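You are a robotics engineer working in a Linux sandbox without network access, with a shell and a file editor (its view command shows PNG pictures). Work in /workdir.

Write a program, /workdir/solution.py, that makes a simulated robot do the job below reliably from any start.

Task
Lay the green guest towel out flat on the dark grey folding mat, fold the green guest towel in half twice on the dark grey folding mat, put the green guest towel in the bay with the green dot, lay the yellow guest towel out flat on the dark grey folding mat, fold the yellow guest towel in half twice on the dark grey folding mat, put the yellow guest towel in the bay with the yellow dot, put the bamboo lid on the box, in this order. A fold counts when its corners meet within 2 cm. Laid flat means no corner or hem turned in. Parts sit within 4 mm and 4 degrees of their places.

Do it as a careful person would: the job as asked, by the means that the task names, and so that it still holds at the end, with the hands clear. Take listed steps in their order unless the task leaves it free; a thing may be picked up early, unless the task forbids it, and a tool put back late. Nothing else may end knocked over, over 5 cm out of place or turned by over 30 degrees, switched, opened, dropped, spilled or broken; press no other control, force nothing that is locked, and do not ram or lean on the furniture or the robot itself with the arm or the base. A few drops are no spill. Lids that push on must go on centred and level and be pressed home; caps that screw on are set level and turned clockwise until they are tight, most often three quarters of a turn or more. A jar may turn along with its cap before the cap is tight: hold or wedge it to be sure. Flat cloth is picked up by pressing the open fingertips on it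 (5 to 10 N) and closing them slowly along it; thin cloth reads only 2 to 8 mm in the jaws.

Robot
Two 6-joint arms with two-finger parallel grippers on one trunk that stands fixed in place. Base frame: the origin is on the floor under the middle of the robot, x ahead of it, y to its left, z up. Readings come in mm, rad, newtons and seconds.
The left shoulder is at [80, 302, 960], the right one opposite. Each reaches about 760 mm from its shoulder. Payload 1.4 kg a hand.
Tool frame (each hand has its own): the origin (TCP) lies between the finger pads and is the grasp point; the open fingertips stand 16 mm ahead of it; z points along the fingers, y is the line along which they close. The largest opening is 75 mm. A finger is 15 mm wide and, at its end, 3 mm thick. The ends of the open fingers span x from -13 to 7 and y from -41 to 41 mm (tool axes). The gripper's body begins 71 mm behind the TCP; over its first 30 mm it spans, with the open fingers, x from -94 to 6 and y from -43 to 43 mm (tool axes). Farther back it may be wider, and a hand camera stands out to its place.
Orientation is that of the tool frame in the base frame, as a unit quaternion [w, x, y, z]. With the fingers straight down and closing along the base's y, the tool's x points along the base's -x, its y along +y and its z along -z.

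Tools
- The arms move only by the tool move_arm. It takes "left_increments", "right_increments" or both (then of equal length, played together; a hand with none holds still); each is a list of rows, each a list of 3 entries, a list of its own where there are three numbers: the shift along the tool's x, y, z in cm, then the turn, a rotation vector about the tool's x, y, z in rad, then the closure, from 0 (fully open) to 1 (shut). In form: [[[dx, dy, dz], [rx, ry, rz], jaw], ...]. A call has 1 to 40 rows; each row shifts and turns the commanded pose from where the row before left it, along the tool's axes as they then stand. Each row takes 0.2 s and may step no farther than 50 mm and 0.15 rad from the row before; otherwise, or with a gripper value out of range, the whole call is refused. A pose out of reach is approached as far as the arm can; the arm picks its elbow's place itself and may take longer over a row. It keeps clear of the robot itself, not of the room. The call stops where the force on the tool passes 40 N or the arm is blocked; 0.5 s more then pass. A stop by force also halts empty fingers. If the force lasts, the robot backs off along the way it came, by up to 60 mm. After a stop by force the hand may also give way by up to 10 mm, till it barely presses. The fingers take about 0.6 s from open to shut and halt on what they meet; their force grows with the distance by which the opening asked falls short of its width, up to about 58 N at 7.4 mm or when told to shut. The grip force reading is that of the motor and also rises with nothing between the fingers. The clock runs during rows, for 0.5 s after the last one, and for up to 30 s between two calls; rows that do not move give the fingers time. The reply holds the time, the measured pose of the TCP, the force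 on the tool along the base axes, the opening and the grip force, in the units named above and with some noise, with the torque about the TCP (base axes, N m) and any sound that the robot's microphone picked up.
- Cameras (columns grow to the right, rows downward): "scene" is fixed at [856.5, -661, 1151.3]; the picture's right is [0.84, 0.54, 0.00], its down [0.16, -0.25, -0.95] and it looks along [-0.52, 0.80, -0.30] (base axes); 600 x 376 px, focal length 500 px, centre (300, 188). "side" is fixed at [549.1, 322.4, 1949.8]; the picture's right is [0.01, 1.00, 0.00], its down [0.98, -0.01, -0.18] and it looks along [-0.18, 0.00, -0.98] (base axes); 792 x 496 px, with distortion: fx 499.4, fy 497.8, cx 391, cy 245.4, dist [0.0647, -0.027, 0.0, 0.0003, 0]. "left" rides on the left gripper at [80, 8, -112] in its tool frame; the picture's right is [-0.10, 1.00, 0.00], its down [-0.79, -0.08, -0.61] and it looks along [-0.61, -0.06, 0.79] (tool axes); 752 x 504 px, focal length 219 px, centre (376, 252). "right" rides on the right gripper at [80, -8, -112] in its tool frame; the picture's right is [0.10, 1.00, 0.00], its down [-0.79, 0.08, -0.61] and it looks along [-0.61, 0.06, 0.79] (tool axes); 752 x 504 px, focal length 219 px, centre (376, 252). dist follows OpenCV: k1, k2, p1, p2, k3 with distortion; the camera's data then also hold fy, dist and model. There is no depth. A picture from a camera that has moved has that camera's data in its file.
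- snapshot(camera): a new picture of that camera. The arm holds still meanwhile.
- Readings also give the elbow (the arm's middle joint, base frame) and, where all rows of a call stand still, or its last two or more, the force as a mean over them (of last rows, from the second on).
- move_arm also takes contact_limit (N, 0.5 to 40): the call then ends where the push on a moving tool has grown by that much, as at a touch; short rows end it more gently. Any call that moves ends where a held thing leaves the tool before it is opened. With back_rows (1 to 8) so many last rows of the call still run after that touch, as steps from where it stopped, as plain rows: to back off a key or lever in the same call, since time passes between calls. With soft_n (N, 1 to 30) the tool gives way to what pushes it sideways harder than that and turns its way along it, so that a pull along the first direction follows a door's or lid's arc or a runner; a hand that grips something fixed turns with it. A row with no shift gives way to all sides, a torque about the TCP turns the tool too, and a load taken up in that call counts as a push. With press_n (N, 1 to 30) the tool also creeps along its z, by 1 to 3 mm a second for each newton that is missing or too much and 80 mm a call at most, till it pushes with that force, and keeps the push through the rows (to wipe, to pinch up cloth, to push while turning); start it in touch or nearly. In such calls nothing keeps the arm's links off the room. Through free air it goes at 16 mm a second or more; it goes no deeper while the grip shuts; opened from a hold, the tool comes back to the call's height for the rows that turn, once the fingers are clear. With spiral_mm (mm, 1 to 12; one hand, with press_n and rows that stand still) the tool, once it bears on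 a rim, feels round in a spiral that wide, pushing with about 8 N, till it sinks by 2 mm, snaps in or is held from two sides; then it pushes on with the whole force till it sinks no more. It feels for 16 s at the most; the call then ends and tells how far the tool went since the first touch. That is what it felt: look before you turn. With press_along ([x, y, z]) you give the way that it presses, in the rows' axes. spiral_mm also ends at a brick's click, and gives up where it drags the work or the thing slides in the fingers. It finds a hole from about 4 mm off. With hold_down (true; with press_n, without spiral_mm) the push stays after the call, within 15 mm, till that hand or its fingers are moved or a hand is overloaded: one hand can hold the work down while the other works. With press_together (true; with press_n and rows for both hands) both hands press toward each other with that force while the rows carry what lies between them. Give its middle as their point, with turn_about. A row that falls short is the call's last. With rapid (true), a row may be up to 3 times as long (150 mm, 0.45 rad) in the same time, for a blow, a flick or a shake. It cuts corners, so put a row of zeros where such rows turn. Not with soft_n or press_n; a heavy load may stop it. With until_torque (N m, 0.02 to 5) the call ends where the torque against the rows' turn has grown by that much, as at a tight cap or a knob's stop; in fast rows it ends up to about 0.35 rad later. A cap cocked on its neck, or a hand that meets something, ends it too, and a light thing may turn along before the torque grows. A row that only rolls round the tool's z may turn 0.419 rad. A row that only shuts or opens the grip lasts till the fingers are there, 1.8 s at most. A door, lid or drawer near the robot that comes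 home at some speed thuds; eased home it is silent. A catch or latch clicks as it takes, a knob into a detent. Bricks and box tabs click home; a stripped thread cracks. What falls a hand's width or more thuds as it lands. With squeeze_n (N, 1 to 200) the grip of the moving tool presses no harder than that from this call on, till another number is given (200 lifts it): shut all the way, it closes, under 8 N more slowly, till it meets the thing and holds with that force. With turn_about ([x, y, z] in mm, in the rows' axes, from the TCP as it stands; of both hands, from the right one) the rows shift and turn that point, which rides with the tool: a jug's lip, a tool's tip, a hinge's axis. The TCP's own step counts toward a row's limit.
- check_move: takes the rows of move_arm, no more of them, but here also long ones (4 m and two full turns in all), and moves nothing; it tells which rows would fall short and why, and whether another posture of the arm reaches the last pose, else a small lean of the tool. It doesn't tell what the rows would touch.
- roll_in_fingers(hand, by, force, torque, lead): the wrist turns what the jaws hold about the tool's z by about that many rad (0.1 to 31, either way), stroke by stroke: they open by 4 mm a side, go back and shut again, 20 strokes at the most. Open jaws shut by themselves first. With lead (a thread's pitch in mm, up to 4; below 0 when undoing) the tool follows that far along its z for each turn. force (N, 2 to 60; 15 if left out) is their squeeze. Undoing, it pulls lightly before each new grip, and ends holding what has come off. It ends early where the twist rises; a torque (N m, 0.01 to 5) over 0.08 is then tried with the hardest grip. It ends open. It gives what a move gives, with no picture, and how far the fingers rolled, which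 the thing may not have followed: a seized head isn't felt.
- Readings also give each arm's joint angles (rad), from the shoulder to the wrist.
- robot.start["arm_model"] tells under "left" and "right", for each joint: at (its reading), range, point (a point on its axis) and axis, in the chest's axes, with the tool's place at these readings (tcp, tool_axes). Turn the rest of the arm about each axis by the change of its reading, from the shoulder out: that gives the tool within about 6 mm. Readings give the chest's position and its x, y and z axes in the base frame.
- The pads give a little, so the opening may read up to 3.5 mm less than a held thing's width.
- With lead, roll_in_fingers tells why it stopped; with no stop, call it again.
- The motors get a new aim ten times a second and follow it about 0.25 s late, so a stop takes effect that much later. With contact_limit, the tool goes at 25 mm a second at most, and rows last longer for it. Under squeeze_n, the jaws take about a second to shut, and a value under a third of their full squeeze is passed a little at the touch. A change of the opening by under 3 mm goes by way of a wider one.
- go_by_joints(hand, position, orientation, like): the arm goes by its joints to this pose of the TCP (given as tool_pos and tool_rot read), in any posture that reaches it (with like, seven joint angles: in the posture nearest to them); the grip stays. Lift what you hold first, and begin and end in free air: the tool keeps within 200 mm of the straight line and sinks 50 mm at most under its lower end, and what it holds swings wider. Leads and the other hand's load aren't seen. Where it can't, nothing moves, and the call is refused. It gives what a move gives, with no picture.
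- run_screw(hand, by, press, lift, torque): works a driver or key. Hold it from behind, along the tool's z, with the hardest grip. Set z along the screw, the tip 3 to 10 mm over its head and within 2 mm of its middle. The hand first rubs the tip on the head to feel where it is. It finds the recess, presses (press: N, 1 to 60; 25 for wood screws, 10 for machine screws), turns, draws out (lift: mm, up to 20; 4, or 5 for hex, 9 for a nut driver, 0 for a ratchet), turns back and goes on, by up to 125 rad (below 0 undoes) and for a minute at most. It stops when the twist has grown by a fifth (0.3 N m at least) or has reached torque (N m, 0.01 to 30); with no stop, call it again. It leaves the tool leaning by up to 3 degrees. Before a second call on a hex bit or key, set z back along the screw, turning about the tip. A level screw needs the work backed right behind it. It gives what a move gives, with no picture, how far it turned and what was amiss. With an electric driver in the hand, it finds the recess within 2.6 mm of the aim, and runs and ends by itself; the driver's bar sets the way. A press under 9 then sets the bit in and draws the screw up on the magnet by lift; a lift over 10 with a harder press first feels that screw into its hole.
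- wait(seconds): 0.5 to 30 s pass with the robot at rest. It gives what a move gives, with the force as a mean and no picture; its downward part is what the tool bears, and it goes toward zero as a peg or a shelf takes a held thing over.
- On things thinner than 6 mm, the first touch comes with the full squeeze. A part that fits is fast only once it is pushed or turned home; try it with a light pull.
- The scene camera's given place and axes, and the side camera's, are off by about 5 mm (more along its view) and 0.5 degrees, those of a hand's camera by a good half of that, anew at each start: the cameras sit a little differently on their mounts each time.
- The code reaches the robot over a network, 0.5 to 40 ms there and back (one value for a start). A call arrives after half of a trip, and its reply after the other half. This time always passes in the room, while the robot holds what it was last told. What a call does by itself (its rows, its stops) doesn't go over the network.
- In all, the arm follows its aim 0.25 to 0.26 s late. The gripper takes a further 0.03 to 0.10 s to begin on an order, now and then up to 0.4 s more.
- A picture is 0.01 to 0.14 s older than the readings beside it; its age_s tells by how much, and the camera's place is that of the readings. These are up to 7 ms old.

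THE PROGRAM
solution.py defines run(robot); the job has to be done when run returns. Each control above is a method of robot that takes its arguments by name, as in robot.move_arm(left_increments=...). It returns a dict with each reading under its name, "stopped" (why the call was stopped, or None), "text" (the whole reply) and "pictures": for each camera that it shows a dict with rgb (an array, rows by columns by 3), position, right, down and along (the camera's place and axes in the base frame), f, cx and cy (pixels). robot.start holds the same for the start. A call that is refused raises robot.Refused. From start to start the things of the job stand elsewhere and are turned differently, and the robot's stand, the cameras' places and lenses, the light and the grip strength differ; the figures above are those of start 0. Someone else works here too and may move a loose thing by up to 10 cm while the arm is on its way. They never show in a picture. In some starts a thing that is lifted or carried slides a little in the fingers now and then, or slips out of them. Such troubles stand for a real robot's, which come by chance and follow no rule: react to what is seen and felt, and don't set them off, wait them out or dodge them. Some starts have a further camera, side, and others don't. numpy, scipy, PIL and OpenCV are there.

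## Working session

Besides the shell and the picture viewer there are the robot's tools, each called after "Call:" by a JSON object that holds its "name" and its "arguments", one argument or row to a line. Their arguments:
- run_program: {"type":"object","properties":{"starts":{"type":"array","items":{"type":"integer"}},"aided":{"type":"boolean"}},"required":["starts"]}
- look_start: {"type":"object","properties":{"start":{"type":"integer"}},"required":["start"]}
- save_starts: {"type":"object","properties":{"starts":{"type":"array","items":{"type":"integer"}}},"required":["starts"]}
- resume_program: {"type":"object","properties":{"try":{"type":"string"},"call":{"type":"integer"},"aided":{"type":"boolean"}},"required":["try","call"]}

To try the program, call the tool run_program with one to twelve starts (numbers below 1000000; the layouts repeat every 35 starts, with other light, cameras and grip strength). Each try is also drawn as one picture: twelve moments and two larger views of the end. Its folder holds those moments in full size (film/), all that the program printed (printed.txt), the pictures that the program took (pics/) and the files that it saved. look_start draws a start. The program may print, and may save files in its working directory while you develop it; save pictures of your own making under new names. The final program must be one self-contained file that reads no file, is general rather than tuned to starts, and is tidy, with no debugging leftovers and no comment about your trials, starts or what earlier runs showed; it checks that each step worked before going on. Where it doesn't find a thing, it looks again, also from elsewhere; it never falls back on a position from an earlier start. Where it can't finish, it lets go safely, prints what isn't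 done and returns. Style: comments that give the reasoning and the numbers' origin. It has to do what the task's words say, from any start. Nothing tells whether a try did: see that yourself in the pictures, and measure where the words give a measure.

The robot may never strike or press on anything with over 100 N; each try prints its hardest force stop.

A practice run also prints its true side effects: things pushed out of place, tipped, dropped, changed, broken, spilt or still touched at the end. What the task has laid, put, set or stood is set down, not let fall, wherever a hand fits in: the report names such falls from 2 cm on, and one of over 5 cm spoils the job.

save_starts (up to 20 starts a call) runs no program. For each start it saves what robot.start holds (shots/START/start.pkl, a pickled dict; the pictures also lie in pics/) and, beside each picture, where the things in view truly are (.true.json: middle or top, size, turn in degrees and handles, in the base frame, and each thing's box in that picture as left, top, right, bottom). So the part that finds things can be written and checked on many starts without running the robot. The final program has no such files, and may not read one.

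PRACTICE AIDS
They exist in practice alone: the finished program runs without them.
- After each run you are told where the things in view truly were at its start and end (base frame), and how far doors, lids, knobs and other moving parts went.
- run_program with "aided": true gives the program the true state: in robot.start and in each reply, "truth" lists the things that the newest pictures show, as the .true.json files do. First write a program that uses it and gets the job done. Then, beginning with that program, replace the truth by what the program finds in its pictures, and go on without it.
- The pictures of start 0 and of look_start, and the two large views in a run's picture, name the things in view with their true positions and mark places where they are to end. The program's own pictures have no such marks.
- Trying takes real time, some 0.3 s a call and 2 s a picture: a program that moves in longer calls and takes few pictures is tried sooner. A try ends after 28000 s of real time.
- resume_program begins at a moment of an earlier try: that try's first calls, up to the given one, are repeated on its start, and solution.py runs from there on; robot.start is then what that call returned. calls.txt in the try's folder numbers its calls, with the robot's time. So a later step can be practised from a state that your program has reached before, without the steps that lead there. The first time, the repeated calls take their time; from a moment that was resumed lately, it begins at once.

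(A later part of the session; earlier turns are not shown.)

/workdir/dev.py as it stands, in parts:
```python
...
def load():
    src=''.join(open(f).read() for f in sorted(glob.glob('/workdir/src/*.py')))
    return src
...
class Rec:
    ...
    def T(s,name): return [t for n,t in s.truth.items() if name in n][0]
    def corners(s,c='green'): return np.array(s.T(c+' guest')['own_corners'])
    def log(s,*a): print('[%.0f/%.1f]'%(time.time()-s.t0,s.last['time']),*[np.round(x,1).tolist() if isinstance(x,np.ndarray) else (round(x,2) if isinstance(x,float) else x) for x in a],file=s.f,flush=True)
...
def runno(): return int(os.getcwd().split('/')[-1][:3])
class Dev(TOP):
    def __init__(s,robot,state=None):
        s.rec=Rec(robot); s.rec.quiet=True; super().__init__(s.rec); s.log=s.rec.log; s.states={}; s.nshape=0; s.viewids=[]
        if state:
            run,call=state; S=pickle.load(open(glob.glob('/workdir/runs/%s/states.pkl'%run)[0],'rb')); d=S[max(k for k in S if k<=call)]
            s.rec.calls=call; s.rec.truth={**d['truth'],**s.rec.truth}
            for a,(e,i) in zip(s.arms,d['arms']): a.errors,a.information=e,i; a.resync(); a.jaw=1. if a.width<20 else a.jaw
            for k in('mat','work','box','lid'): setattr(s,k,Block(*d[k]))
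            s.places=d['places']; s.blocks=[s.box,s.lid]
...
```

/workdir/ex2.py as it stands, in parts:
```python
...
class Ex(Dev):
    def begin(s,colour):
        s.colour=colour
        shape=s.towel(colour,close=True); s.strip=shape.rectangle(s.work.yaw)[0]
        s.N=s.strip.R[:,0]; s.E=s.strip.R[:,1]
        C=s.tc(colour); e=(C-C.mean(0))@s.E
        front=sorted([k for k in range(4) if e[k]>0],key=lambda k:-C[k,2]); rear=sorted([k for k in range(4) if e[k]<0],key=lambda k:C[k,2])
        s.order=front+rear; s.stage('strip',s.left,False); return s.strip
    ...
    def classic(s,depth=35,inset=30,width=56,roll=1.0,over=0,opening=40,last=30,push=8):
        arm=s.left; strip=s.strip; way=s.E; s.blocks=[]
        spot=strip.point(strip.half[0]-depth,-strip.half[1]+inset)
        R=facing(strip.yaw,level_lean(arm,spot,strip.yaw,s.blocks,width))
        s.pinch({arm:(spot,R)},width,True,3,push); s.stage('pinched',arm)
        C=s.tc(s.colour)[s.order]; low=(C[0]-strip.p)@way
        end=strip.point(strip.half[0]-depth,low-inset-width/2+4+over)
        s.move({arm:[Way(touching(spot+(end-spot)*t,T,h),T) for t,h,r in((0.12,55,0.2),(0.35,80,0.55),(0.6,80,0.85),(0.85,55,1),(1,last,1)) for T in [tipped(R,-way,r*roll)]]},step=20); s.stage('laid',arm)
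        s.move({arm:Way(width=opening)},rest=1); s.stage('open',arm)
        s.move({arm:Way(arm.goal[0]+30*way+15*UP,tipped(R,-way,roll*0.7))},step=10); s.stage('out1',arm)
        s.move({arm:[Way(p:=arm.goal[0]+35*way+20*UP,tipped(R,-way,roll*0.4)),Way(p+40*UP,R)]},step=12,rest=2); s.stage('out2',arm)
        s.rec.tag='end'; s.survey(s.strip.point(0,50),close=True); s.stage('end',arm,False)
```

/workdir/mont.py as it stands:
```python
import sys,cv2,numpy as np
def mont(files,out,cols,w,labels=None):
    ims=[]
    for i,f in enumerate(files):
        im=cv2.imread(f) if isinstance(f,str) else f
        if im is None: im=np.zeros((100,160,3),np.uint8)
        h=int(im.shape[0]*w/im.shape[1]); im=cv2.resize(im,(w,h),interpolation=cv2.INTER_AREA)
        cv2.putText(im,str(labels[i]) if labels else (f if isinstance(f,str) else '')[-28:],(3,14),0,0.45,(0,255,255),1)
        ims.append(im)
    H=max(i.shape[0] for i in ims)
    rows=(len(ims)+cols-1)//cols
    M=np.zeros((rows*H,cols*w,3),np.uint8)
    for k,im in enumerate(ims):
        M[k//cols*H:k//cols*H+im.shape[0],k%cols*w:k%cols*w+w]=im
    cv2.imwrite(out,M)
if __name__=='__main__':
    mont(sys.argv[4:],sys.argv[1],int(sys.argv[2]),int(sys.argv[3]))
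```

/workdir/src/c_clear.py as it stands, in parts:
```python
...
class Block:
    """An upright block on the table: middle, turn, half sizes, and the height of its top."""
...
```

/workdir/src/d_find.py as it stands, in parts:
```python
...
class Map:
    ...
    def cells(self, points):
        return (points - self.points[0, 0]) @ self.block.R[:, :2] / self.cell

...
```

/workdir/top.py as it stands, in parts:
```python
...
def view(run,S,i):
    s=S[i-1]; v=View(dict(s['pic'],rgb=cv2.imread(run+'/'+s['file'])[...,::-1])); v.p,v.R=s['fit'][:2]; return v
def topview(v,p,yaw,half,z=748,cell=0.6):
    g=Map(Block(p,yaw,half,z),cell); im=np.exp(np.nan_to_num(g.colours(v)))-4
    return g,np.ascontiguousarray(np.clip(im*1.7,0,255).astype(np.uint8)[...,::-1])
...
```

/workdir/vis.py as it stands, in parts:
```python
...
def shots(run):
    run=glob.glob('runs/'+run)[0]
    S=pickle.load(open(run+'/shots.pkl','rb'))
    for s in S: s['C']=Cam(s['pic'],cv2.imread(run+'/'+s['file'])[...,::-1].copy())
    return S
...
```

View /workdir/view/a.png

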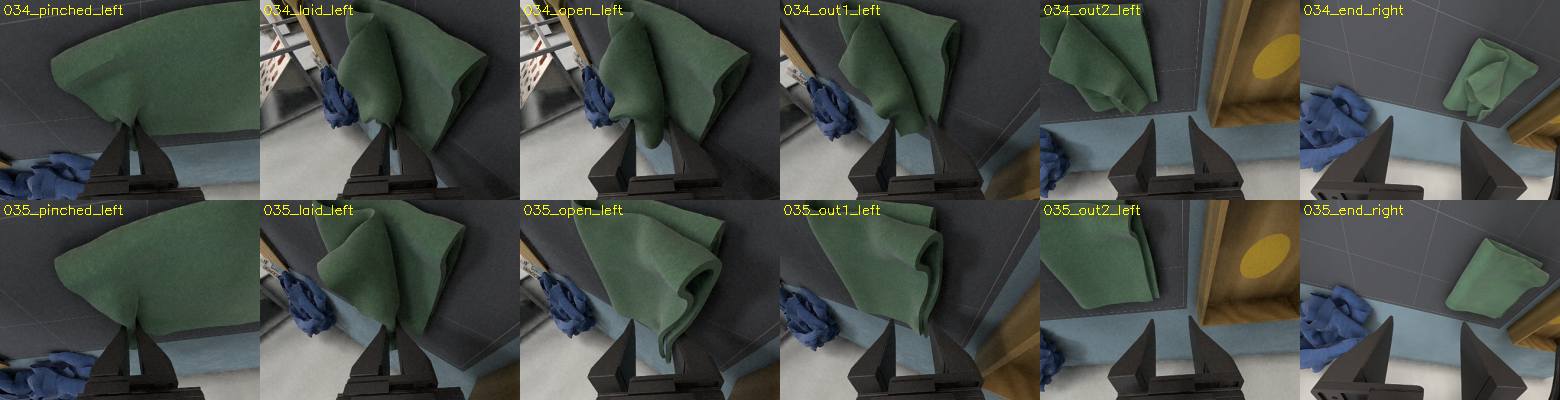

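```bash
cd /workdir; sed -i "s/s.stage('out1',arm)/pass/; s/s.stage('out2',arm)/pass/; s/end=strip.point(strip.half\[0\]-depth,low-inset-width\/2+4+over)/end=strip.point(strip.half[0]-depth,low-inset-width\/2-10+over)/" ex2.py
cat > solution.py <<'E'
import sys; sys.path.insert(0,'/workdir')
from ex2 import *
def run(robot):
    d=Ex(robot,('031_start15',66)); d.begin('green')
    k=runno()-37
    if k==0: d.classic(inset=10,roll=0.7)
    if k==1: d.classic(inset=3,roll=0.7,depth=25)
    if k==2: d.classic(inset=14,roll=0.4,depth=50)
E
```

```text
(no output)
```

Call:
{"name": "resume_program", "arguments": {
  "try": "031_start15",
  "call": 66,
  "aided": true
}}

```text
start 15: the program ran to its end; ended at 129 s after 21 calls; force stops 0; side effects: none; picture: runs/037_start15/film.png
truly, at the start (base frame, mm): green guest towel middle [417.0, 90.0, 757.0], its own corners [[418.0, 142.0, 743.0], [342.0, 99.0, 743.0], [415.0, -33.0, 748.0], [541.0, 163.0, 771.0]], 44% lying open; dark grey folding mat top [365.0, -45.0, 740.0], turned -90.0 degrees; bay with the green dot top [285.0, 315.0, 746.0], turned -90.0 degrees; yellow guest towel middle [327.0, -171.0, 755.0], its own corners [[372.0, -160.0, 743.0], [284.0, -226.0, 743.0], [316.0, -111.0, 749.0], [436.0, -76.0, 743.0]], 44% lying open; bay with the yellow dot top [455.0, 315.0, 746.0], turned -90.0 degrees; bamboo lid middle [379.0, -382.0, 758.0], turned -89.0 degrees; bamboo towel box middle [370.0, 315.0, 767.0], turned -90.0 degrees
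truly, at the end (base frame, mm): green guest towel middle [437.0, 83.0, 753.0], its own corners [[497.0, 141.0, 745.0], [498.0, 133.0, 763.0], [500.0, 145.0, 760.0], [499.0, 141.0, 751.0]], 26% lying open; dark grey folding mat top [365.0, -45.0, 740.0], turned -90.0 degrees; bay with the green dot top [285.0, 315.0, 746.0], turned -90.0 degrees; yellow guest towel middle [303.0, -244.0, 761.0], its own corners [[341.0, -202.0, 743.0], [377.0, -223.0, 747.0], [377.0, -201.0, 749.0], [172.0, -206.0, 761.0]], 26% lying open; bay with the yellow dot top [455.0, 315.0, 746.0], turned -90.0 degrees; bamboo lid middle [379.0, -382.0, 758.0], turned -89.0 degrees; bamboo towel box middle [370.0, 315.0, 767.0], turned -90.0 degrees; blue t-shirt middle [677.0, -278.0, 780.0], its own corners (two of the hem, then the upper outer ends) [[688.0, -275.0, 789.0], [644.0, -416.0, 781.0], [689.0, -306.0, 840.0], [536.0, -181.0, 743.0]], the middle of its top edge [581.0, -266.0, 768.0], 15% lying open; red t-shirt middle [380.0, 578.0, 770.0], its own corners (two of the hem, then the upper outer ends) [[333.0, 743.0, 750.0], [397.0, 658.0, 810.0], [508.0, 621.0, 751.0], [281.0, 671.0, 782.0]], the middle of its top edge [443.0, 428.0, 752.0], 19% lying open
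```

Call:
{"name": "resume_program", "arguments": {
  "try": "031_start15",
  "call": 66,
  "aided": true
}}

```text
start 15: the program ran to its end; ended at 124 s after 20 calls; force stops 0; side effects: none; picture: runs/038_start15/film.png
truly, at the start (base frame, mm): green guest towel middle [417.0, 90.0, 757.0], its own corners [[418.0, 142.0, 743.0], [342.0, 99.0, 743.0], [415.0, -33.0, 748.0], [541.0, 163.0, 771.0]], 44% lying open; dark grey folding mat top [365.0, -45.0, 740.0], turned -90.0 degrees; bay with the green dot top [285.0, 315.0, 746.0], turned -90.0 degrees; yellow guest towel middle [327.0, -171.0, 755.0], its own corners [[372.0, -160.0, 743.0], [284.0, -226.0, 743.0], [316.0, -111.0, 749.0], [436.0, -76.0, 743.0]], 44% lying open; bay with the yellow dot top [455.0, 315.0, 746.0], turned -90.0 degrees; bamboo lid middle [379.0, -382.0, 758.0], turned -89.0 degrees; bamboo towel box middle [370.0, 315.0, 767.0], turned -90.0 degrees
truly, at the end (base frame, mm): green guest towel middle [438.0, 77.0, 753.0], its own corners [[496.0, 140.0, 745.0], [500.0, 122.0, 769.0], [498.0, 139.0, 763.0], [498.0, 139.0, 751.0]], 26% lying open; dark grey folding mat top [365.0, -45.0, 740.0], turned -90.0 degrees; bay with the green dot top [285.0, 315.0, 746.0], turned -90.0 degrees; yellow guest towel middle [303.0, -244.0, 761.0], its own corners [[341.0, -202.0, 743.0], [377.0, -223.0, 747.0], [377.0, -201.0, 749.0], [172.0, -206.0, 761.0]], 26% lying open; bay with the yellow dot top [455.0, 315.0, 746.0], turned -90.0 degrees; bamboo lid middle [379.0, -382.0, 758.0], turned -89.0 degrees; bamboo towel box middle [370.0, 315.0, 767.0], turned -90.0 degrees; blue t-shirt middle [677.0, -278.0, 780.0], its own corners (two of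 the hem, then the upper outer ends) [[688.0, -275.0, 789.0], [644.0, -416.0, 781.0], [689.0, -306.0, 840.0], [536.0, -181.0, 743.0]], the middle of its top edge [581.0, -266.0, 768.0], 15% lying open; red t-shirt middle [380.0, 578.0, 770.0], its own corners (two of the hem, then the upper outer ends) [[333.0, 743.0, 750.0], [397.0, 658.0, 810.0], [508.0, 621.0, 751.0], [281.0, 671.0, 782.0]], the middle of its top edge [443.0, 428.0, 752.0], 19% lying open
```

Call:
{"name": "resume_program", "arguments": {
  "try": "031_start15",
  "call": 66,
  "aided": true
}}

```text
start 15: the program ran to its end; ended at 131 s after 24 calls; force stops 0; side effects: none; picture: runs/039_start15/film.png
truly, at the start (base frame, mm): green guest towel middle [417.0, 90.0, 757.0], its own corners [[418.0, 142.0, 743.0], [342.0, 99.0, 743.0], [415.0, -33.0, 748.0], [541.0, 163.0, 771.0]], 44% lying open; dark grey folding mat top [365.0, -45.0, 740.0], turned -90.0 degrees; bay with the green dot top [285.0, 315.0, 746.0], turned -90.0 degrees; yellow guest towel middle [327.0, -171.0, 755.0], its own corners [[372.0, -160.0, 743.0], [284.0, -226.0, 743.0], [316.0, -111.0, 749.0], [436.0, -76.0, 743.0]], 44% lying open; bay with the yellow dot top [455.0, 315.0, 746.0], turned -90.0 degrees; bamboo lid middle [379.0, -382.0, 758.0], turned -89.0 degrees; bamboo towel box middle [370.0, 315.0, 767.0], turned -90.0 degrees
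truly, at the end (base frame, mm): green guest towel middle [435.0, 82.0, 753.0], its own corners [[493.0, 144.0, 745.0], [496.0, 133.0, 762.0], [496.0, 146.0, 759.0], [495.0, 144.0, 751.0]], 27% lying open; dark grey folding mat top [365.0, -45.0, 740.0], turned -90.0 degrees; bay with the green dot top [285.0, 315.0, 746.0], turned -90.0 degrees; yellow guest towel middle [303.0, -244.0, 761.0], its own corners [[341.0, -202.0, 743.0], [377.0, -223.0, 747.0], [377.0, -201.0, 749.0], [172.0, -206.0, 761.0]], 26% lying open; bay with the yellow dot top [455.0, 315.0, 746.0], turned -90.0 degrees; bamboo lid middle [379.0, -382.0, 758.0], turned -89.0 degrees; bamboo towel box middle [370.0, 315.0, 767.0], turned -90.0 degrees; blue t-shirt middle [677.0, -278.0, 780.0], its own corners (two of the hem, then the upper outer ends) [[688.0, -275.0, 789.0], [644.0, -416.0, 781.0], [689.0, -306.0, 840.0], [536.0, -181.0, 743.0]], the middle of its top edge [581.0, -266.0, 768.0], 15% lying open; red t-shirt middle [380.0, 578.0, 770.0], its own corners (two of the hem, then the upper outer ends) [[333.0, 743.0, 750.0], [397.0, 658.0, 810.0], [508.0, 621.0, 751.0], [281.0, 671.0, 782.0]], the middle of its top edge [443.0, 428.0, 752.0], 19% lying open
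```

```bash
cd /workdir; cat runs/03[789]*/log.txt | grep -v strip | cut -c1-200; python3 - <<'E'
import glob,cv2
from mont import mont
fs=[f for r in('037','038','039') for f in sorted(glob.glob(f'runs/{r}*/s0*.png')) if any(k in f for k in('pinched','laid','open','end_right'))]
mont([cv2.convertScaleAbs(cv2.imread(f)[20:360,156:596],alpha=1.4) for f in fs],'view/a.png',4,300,[f[5:8]+f.split('/')[-1][4:-4] for f in fs])
E
```

```text
[64/117.8]    pinch ('l', 6.5, 43.9)
[65/117.8] pinched tip [-106, 25, 9] w 6.5 e [221, 221, -16, -2] n [36, 35, 13, 28] z [13, 7, 11, 18] xy 237
[90/121.3] laid    tip [66, 30, 29] w 6.1 e [44, 44, -18, 4] n [33, 31, 14, 29] z [13, 7, 38, 43] xy 65
[97/122.5] open    tip [67, 30, 28] w 40.1 e [43, 43, 27, 34] n [32, 30, 28, 35] z [13, 7, 42, 42] xy 16
[118/128.9] end     tip [167, -5, 139] w 74.5 e [-56, -56, -64, -52] n [67, 65, 66, 68] z [11, 5, 23, 20] xy 12
[48/112.9]    pinch ('l', 7.1, 35.0)
[50/112.9] pinched tip [-115, 37, 12] w 7.1 e [226, 227, -9, -3] n [25, 23, 12, 19] z [13, 7, 7, 24] xy 236
[72/116.3] laid    tip [71, 40, 30] w 6.8 e [37, 38, -12, 4] n [22, 20, 11, 21] z [13, 7, 34, 43] xy 51
[80/117.5] open    tip [71, 39, 30] w 39.8 e [37, 37, 17, 31] n [23, 21, 23, 21] z [13, 7, 37, 39] xy 20
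[98/123.9] end     tip [167, -5, 138] w 74.8 e [-59, -58, -76, -59] n [67, 65, 69, 67] z [11, 5, 29, 23] xy 18
[70/120.0]    pinch ('l', 6.8, 41.4)
[71/120.0] pinched tip [-105, 12, 11] w 6.8 e [218, 219, -24, -13] n [47, 45, 25, 36] z [13, 7, 14, 20] xy 244
[87/123.4] laid    tip [63, 16, 30] w 6.5 e [51, 50, -27, -6] n [42, 40, 23, 39] z [13, 7, 39, 48] xy 79
[93/124.5] open    tip [62, 15, 30] w 40.5 e [51, 50, 25, 33] n [42, 40, 40, 44] z [13, 7, 51, 51] xy 26
[110/131.1] end     tip [166, -3, 139] w 75.1 e [-53, -53, -64, -51] n [61, 59, 62, 62] z [11, 5, 22, 19] xy 13
```

View /workdir/view/a.png

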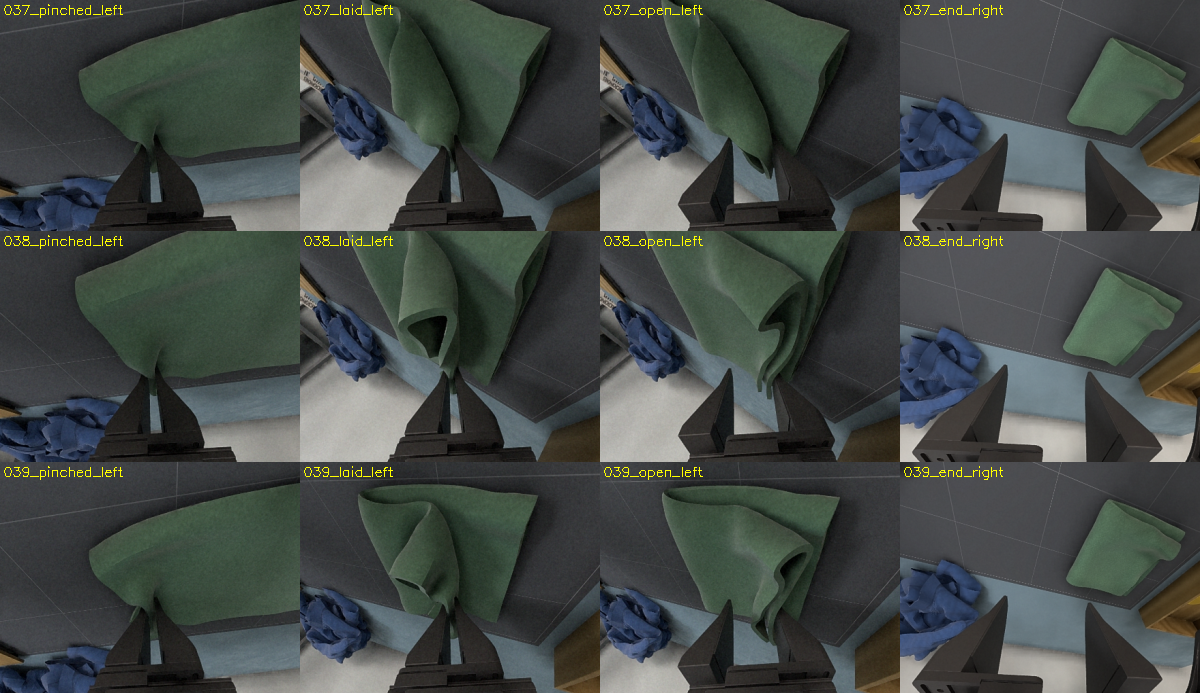

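```bash
cd /workdir; cat vis.py mont.py; grep -E 'SHAPE|choice|pinch ' runs/031_start2/log.txt | sed -E 's/^\[[0-9]+\/([0-9]+)\.[0-9]\] *//' | awk '/SHAPE/{if(c)print s,c,p; s=$2" "$6; c="";p=""} /choice/{c=$0} /pinch/{p=$0} END{print s,c,p}' | sed -n 4,30p
```

```text
import numpy as np, cv2, pickle, glob, json
from scipy.spatial.transform import Rotation as Ro
class Cam:
    def __init__(s,P,rgb=None):
        s.p=np.array(P['position'],float); s.R=Ro.from_matrix(np.array([P['right'],P['down'],P['along']]).T).as_matrix()
        s.f=np.array([P['f'],P.get('fy',P['f'])]); s.c=np.array([P['cx'],P['cy']])-0.5; s.dist=P.get('dist'); s.rgb=rgb if rgb is not None else P.get('rgb')
    def px(s,X):
        c=(np.asarray(X,float)-s.p)@s.R; z=np.maximum(c[...,2:],1e-3); u=c[...,:2]/z
        if s.dist is not None:
            k1,k2,p1,p2,k3=s.dist; x,y=u[...,0],u[...,1]; r=np.minimum(x*x+y*y,1.5); g=1+r*(k1+r*(k2+r*k3))
            u=np.stack([x*g+2*p1*x*y+p2*(r+2*x*x),y*g+p1*(r+2*y*y)+2*p2*x*y],-1)
        return u*s.f+s.c
    def top(s,x0,x1,y0,y1,z=740,res=1.0):
        X,Y=np.meshgrid(np.arange(x1,x0,-res),np.arange(y1,y0,-res),indexing='ij')
        u=s.px(np.stack([X,Y,np.full_like(X,z,dtype=float)],-1)).astype(np.float32)
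        return cv2.remap(s.rgb,u[...,0],u[...,1],cv2.INTER_CUBIC)
def shots(run):
    run=glob.glob('runs/'+run)[0]
    S=pickle.load(open(run+'/shots.pkl','rb'))
    for s in S: s['C']=Cam(s['pic'],cv2.imread(run+'/'+s['file'])[...,::-1].copy())
    return S
def truth(s,name): return [t for t in s['truth'] if name in t['name']][0]
def start(s):
    d=pickle.load(open(f'shots/{s}/start.pkl','rb')); T={}
    for f in glob.glob(f'shots/{s}/pics/*.true.json'):
        for t in json.load(open(f))['things']: T[t['name']]=t
    d['truth']=list(T.values()); return d
import sys,cv2,numpy as np
def mont(files,out,cols,w,labels=None):
    ims=[]
    for i,f in enumerate(files):
        im=cv2.imread(f) if isinstance(f,str) else f
        if im is None: im=np.zeros((100,160,3),np.uint8)
        h=int(im.shape[0]*w/im.shape[1]); im=cv2.resize(im,(w,h),interpolation=cv2.INTER_AREA)
        cv2.putText(im,str(labels[i]) if labels else (f if isinstance(f,str) else '')[-28:],(3,14),0,0.45,(0,255,255),1)
        ims.append(im)
    H=max(i.shape[0] for i in ims)
    rows=(len(ims)+cols-1)//cols
    M=np.zeros((rows*H,cols*w,3),np.uint8)
    for k,im in enumerate(ims):
        M[k//cols*H:k//cols*H+im.shape[0],k%cols*w:k%cols*w+w]=im
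    cv2.imwrite(out,M)
if __name__=='__main__':
    mont(sys.argv[4:],sys.argv[1],int(sys.argv[2]),int(sys.argv[3]))
6 0.51 choice 0.41 c1:38 c0:34 pinch ('l', 54.9, 0.1) ('r', 54.6, 0.1)
7 0.51 choice 0.22 c0:29 h1:35 pinch ('l', 54.9, 0.0) ('r', 55.2, 0.1)
8 0.51 choice 0.31 c1:39 c2:35 pinch ('l', 54.9, 0.1) ('r', 54.9, 0.1)
9 0.52 choice 0.24 c1:38 c2:34 pinch ('l', 55.2, 0.0) ('r', 55.2, 0.0)
10 0.52 choice 0.29 c1:39 c2:35 pinch ('l', 55.2, 0.1) ('r', 54.9, 0.1)
11 0.52 choice 0.28 c1:38 c2:34 pinch ('l', 3.7, 55.4) ('r', 7.8, 9.7)
12 0.50 choice 0.29 c0:33 h1:37 pinch ('l', 5.6, 39.3) ('r', 8.4, 45.2)
13 0.48 choice 0.21 c0:44 h1:37 pinch ('l', 55.2, 0.0) ('r', 54.6, 0.0)
14 0.48 choice 0.19 c1:37 c0:42 pinch ('l', 2.5, 55.6) ('r', 7.1, 19.5)
15 0.47 choice 0.02 c2:33 pinch ('r', 6.5, 46.7)
16 0.34 choice 0.1 c3:109 h1:41 pinch ('l', 4.7, 37.5) ('r', 12.1, 53.5)
17 0.34 choice 0.14 c3:77 h1:34 pinch ('l', 4.0, 17.0) ('r', 11.8, 52.2)
18 0.29 choice 0.04 c3:97 h1:46 pinch ('l', 4.0, 54.6) ('r', 9.6, 54.1)
19 0.33 choice 0.07 c1:34 c0:30 pinch ('l', 4.7, 52.7) ('r', 7.4, 48.2)
20 0.48 choice 0.07 c3:30 pinch ('r', 8.1, 11.4)
21 0.44 choice 0.23 c1:30 h0:75 pinch ('l', 4.0, 55.0) ('r', 8.1, 54.9)
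```

```bash
cd /workdir; cat > seq.py <<'E'
"""top views of the logged shapes: seq.py RUN first last [cols]"""
import sys,glob,pickle
from dev import *
from mont import mont
from top import view,topview
ims=[];lab=[]
for spec in sys.argv[2:]:
    r,a,b=spec.split(':'); run=glob.glob('runs/'+r)[0]
    S=pickle.load(open(run+'/shots.pkl','rb'))
    for f in pickle.load(open(run+'/shapes.pkl','rb')):
        if not int(a)<=f['n']<=int(b): continue
        mid=f['C'].mean(0) if len(f['C']) else f['middle']
        g,im=topview(view(run,S,f['views'][0]),mid,np.pi,(190,190),745,1.0); im=np.ascontiguousarray(im)
        for k,c in enumerate(g.cells(f['C']) if len(f['C']) else []): cv2.putText(im,str(k),(int(c[1])-4,int(c[0])+4),0,0.5,(0,0,255),2)
        for p,k in f['grips']:
            c=g.cells(p[None])[0]; cv2.circle(im,(int(c[1]),int(c[0])),8,(255,0,0) if k else (255,255,0),2)
        ims.append(im); lab.append('%s #%d'%(r.replace('_start','/'),f['n']))
cols=int(sys.argv[1]); mont(ims,'view/a.png',cols,1500//cols,lab)
E
python3 seq.py 6 031_start2:4:6 031_start2:12:21 031_start5:15:24 031_start1:3:13
```

```text
(no output)
```

View /workdir/view/a.png

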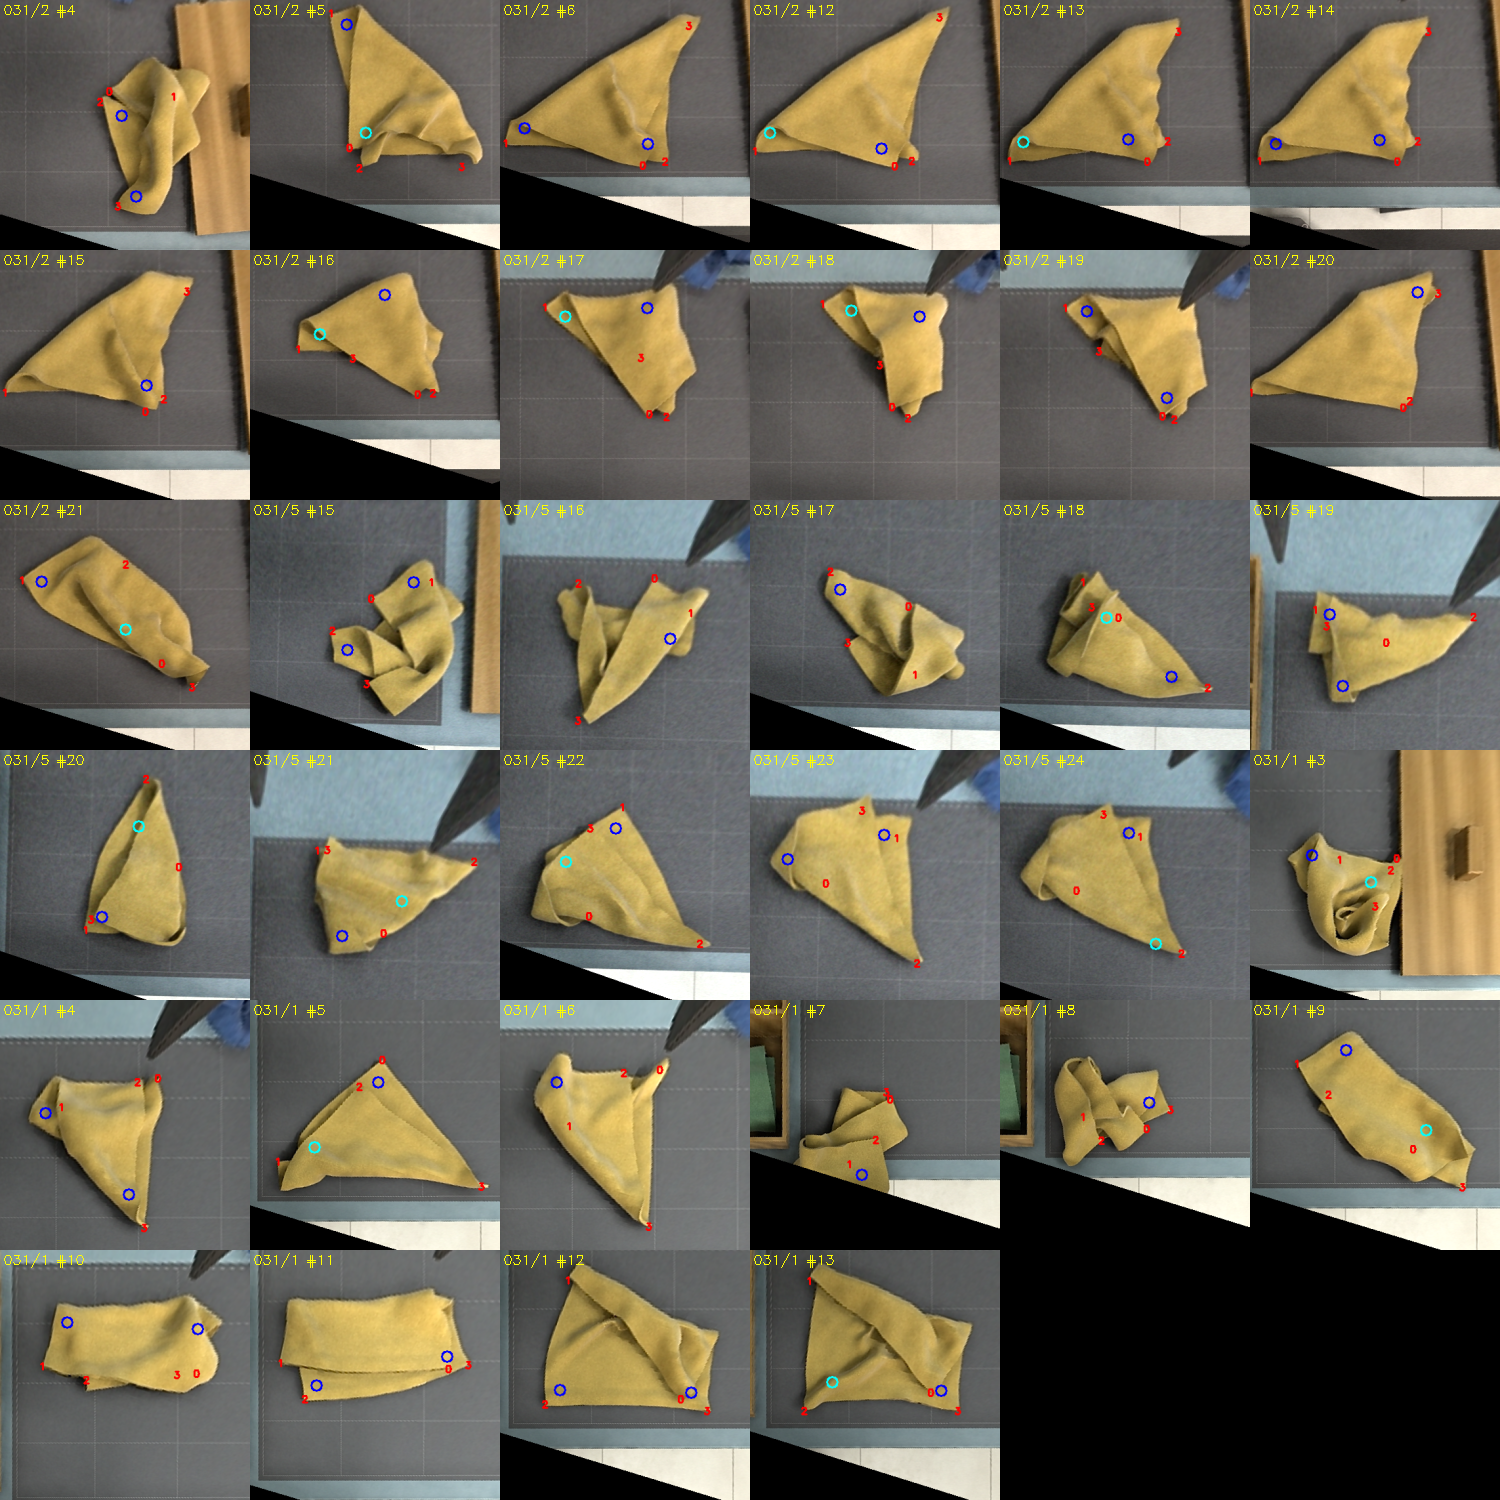

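```bash
cd /workdir; cat > first.py <<'E'
import sys,glob,pickle
from dev import *
from mont import mont
from top import view,topview
ims=[];lab=[]
for run in sorted(glob.glob('runs/'+sys.argv[1]+'*')):
    S=pickle.load(open(run+'/shots.pkl','rb')); st=pickle.load(open(run+'/states.pkl','rb')); d=st[min(st)]
    i=[k for k,s in enumerate(S) if 'fit' in s][0]; mat=Block(*d['mat']); T={t['name']:t for t in S[i+1]['truth']}; m=[t for n,t in T.items() if 'mat' in n][0]
    own=lambda p:(np.array(p,float)-m['top'])@rot(UP*np.radians(m['yaw']+90))@mat.R.T+mat.p
    g,a=topview(view(run,S,i+1),mat.p,np.pi,(210,320),745,1.3); g,b=topview(view(run,S,i+2),mat.p,np.pi,(210,320),745,1.3)
    im=a.copy(); h=im.shape[1]//2; im[:,h:]=b[:,h:]
    for n,t in T.items():
        if 'guest' in n:
            for k,c in enumerate(g.cells(own(t['own_corners']))): cv2.putText(im,str(k),(int(c[1])-4,int(c[0])+4),0,0.5,(0,0,255),2)
    ims.append(im); lab.append(run[5:])
mont(ims,'view/a.png',3,490,lab)
E
python3 first.py 031
```

```text
(no output)
```

View /workdir/view/a.png

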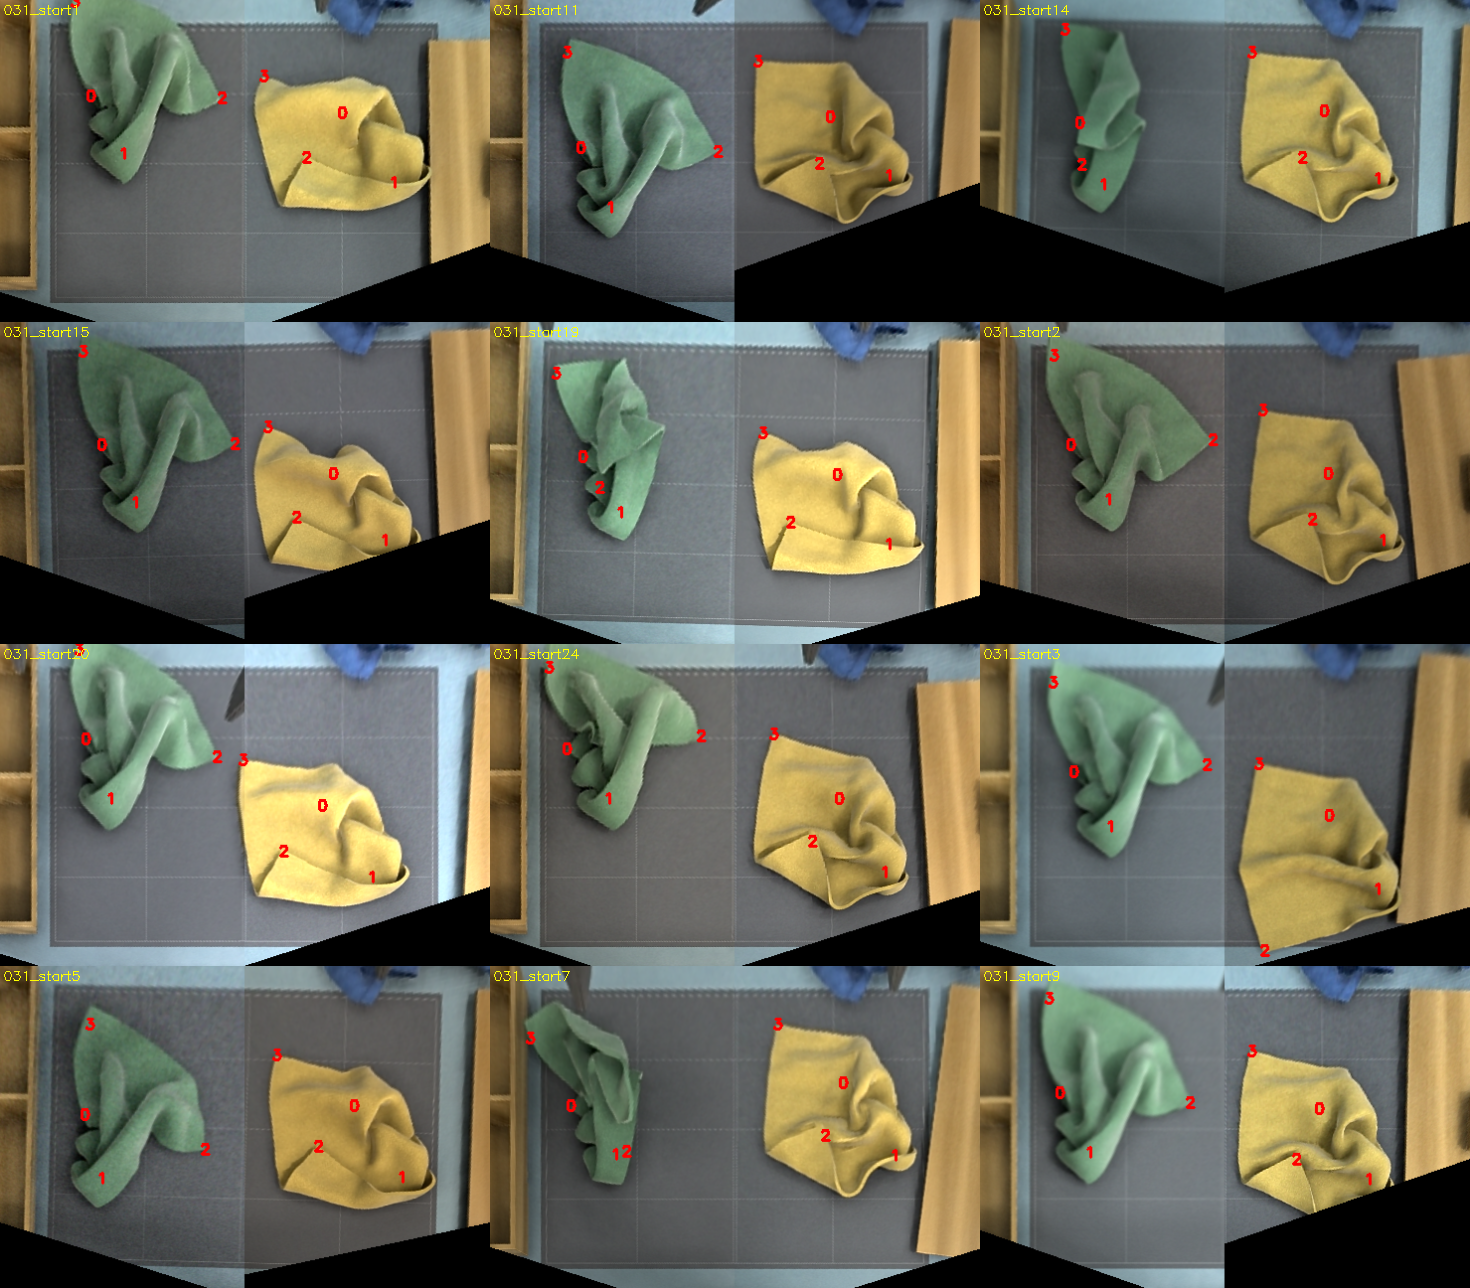

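```bash
cd /workdir; grep -l check_move runs/*/solution.py | tr '\n' ' '; grep -rh -i -m3 'would' runs/00[1-9]*/printed.txt | cut -c1-700 | head -5; grep -rh -i 'all rows\|reach' runs/00[1-9]*/printed.txt | cut -c1-400 | sort | uniq | head -5; cat src/d_find.py | sed -n 55,125p; tail -12 runs/031_start11/log.txt | cut -c1-220; tail -3 runs/031_start15/log.txt | cut -c1-260
```

```text
runs/004_start2/solution.py runs/009_start17/solution.py runs/009_start2/solution.py runs/009_start8/solution.py runs/020_start24/solution.py runs/021_start24/solution.py {'stopped': None, 'text': 'left hand would fall short: row 4, 5, 6, 7, 8, 9 (row 4: joint 4 at its end (1 is at the shoulder); short by 37.0 mm and 0.0 rad; no clear posture reaches the last pose from here)', 'left hand would fall short': 'row 4, 5, 6, 7, 8, 9 (row 4: joint 4 at its end (1 is at the shoulder); short by 37.0 mm and 0.0 rad; no clear posture reaches the last pose from here)', 'truth': [{'name': 'green guest towel', 'centre': [463.0, 152.0, 756.0], 'corners': [[470.0, 22.0, 747.0], [588.0, 198.0, 757.0], [547.0, 236.0, 758.0], [355.0, 154.0, 743.0]], 'top_z': 792.0, 'own_corners': [[463.0, 207.0, 743.0], [392.0, 158.0, 743.0], [470.0, 22.0, 747.0], [580.0, 229.0, 777.0]], 'lies
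{'stopped': None, 'text': 'left hand would fall short: row 4, 5, 6, 7, 8, 9 (row 4: joint 4 at its end (1 is at the shoulder); short by 37.0 mm and 0.0 rad; no clear posture reaches the last pose from here)', 'left hand would fall short': 'row 4, 5, 6, 7, 8, 9 (row 4: joint 4 at its end (1 is at the shoulder); short by 37.0 mm and 0.0 rad; no clear posture reaches the last pose from here)', 'truth
    count = 24
    evidence = np.zeros((count,) + grid.points.shape[:2], np.float32)
    for view in views:
        colours = cv2.GaussianBlur(grid.colours(view), (3, 3), 0.6)
        for k in range(count):
            step = heading(2 * np.pi * k / count)[:2]
            inside = shifted(colours, -2 * step)
            light, greener, bluer = tints(shifted(colours, 2 * step) - inside)
            edge = ramp(light, 0.1, 0.25) * ramp(greener, 0.03, 0.08) * ramp(bluer, 0.04, 0.1) * (bluer < 0.3)
            edge = np.nan_to_num(edge * (np.abs(tints(inside)[2] - 0.05) < 0.2) * (np.abs(tints(inside)[1] - 0.03) < 0.13))
            straight = np.nan_to_num(np.mean([shifted(edge, step[::-1] * (t, -t)) for t in range(-6, 7, 2)], 0)) ** 2
            evidence[k] += cv2.GaussianBlur(cv2.dilate(straight, np.ones((5, 5))), (0, 0), 3) / len(views)
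    evidence = np.sqrt(evidence)
    best = 0, None
    for yaw in np.radians(np.arange(-75, 76, 1.5)):
        outline = Outline(rectangle(*MAT, 0, MAT_EDGE)).placed(np.zeros(3), rot(UP * yaw))
        score = np.mean([np.nan_to_num(shifted(evidence[round(bearing(np.cross(along, UP)) * count / (2 * np.pi)) % count],
                                               np.rint(point[:2] / grid.cell)))
                         for point, along in zip(outline.points[1::3], outline.along[1::3])], 0)
        if score.max() > best[0]:
            best = float(score.max()), Block(grid.points.reshape(-1, 3)[score.argmax()], yaw, MAT, TABLE)
    return best[::-1]


def seen_by_all(grid, views, likeness):
    """The least likeness over the views that show a cell; NaN where none does."""
    return np.fmin.reduce([likeness(cv2.GaussianBlur(grid.colours(view), (3, 3), 0.6)) for view in views])


def find_case(views, area, top, without=()):
    """The rough pose of a bamboo rectangle of the box's size, and its score (1 at best)."""
    grid = Map(Block(area.p, area.yaw, area.half, top), 4.0)
    wood = seen_by_all(grid, views, lambda colours: np.maximum(bamboo(colours), 0.6 * green(colours)))
    inside, around = np.nan_to_num(2 * wood - 1), np.nan_to_num(0.5 - wood)
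    for block in without:
        inside[block.covers(grid.points, -20)] = -1
    score, middle, yaw = best_rectangle(grid, inside, around, CASE, area.yaw + np.radians(np.arange(-90, 90, 3)))
    return Block(middle, yaw, CASE, top), score


def refine_case(views, case, foot, spread=10.0):
    """Fit the outline of the box or the lid to its edges. Returns it with its uncertainty in mm.

    A side that faces the camera ends at its foot, one that faces away at its top.
    """
    covariance = np.diag(vec(spread, spread, 0.01, 1e-4, 1e-4, spread / 200) ** 2)
    for view in views:
        eye = case.local(view.p)
        lines = []
        for a, b, kind in rectangle(*case.half, 0, BAMBOO_EDGE):
            faces = np.cross(np.subtract(b, a), UP) @ (eye - a) > 0
            lines.append((at(a, (foot if faces else case.top) - TABLE), at(b, (foot if faces else case.top) - TABLE), kind))
        change, information, fits = align(view, Outline(lines).placed(case.p, case.R), case.p, np.zeros(6), covariance)
        if fits >= 12:
            case = Block(case.p - change[:3], case.yaw - change[5], case.half, case.top)
            # Views differ by about a millimetre, however many edges they show.
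            blur = np.diag(vec(1, 1, 1, 0.004, 0.004, 0.004) ** 2)
            covariance = np.linalg.inv(np.linalg.inv(covariance) + np.linalg.inv(np.linalg.inv(information) + blur))
    return case, float(np.sqrt(np.linalg.eigvalsh(covariance[:2, :2]).max()))


def green_dots(views, case):
    """How much of a green dot shows in the middle of either half of a case, from -x to +x."""
    dots = []
    for x in (-BAY, BAY):
        grid = Map(Block(case.point(x, 0), case.yaw, (45, 45), BOX_FLOOR), 3.0)
        dots.append(max(np.nansum(green(grid.colours(view))) * 9 / (np.pi * 25 ** 2) for view in views))
    return dots
[1381/471.2]    stow 0.24 [-0.0, -0.2, -1.0] [0.0, -0.2, -1.0]
[1412/482.2]    pinch ('l', 16.0, 51.3)
[1433/485.8]    over bay #308 n [7, 10, -18, 1] e [-25, 0, 18, 8] z [121, 122, 75, 82] xy 50 3d 68 0.15 905
[1470/495.8]    stowed #315 n [-9, 1, -8, 17] e [-24, -1, 17, 7] z [9, 23, 9, 15] xy 41 3d 41 0.28 775
[1470/495.8]    off bay [3.0, -2.7]
[1480/502.2] LID #319 score 1.09 doubt 0.77
[1480/502.2]    est-true [-0.5, -0.4] -0.42 lid-box [-5.0, -714.0] -4.0 z [740.0, 775.0] tilt 0 box [5.0, 360.0]
[1495/513.5]    knob 23.7
[1498/514.7]    hand [364.5, -494.2, 814.0] F [-0.9, 0.8, -2.8] w 23.7
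[1498/514.7]    est-true [7.0, 713.6] 4.04 lid-box [-8.0, -712.0] -4.0 z [772.0, 816.0] tilt 1 box [5.0, 360.0]
[1511/517.5] #333 R 24 [375, -315, 818] F [-0.1, 0.5, -0.7] w 0.0 43.5 stopped in row 12 (right hand): the held thing left the tool; the commanded pose is now the measured one
[1512/518.5] GAVE UP a move ended early: stopped in row 12 (right hand): the held thing left the tool; the commanded pose is now the measured one
[1291/409.2]    est-true [-0.0, 0.6] 0.07 lid-box [-1.0, 1.0] 0.0 z [787.0, 822.0] tilt 0 box [5.0, 360.0]
[1298/413.4] #288 L 2 [239, 316, 875] F [0.6, 0.4, 1.8] w 0.0 43.4 left hand out of reach, approached as far as the arm can: row 1 (row 1: the arm would meet the robot's body; short by 19.0 mm and 0.0 rad)
[1299/414.4] GAVE UP a move ended early: out of reach
```

```bash
cd /workdir; python3 seq.py 6 031_start14:18:22 031_start20:4:13 031_start5:2:5 031_start5:9:13
```

```text
(no output)
```

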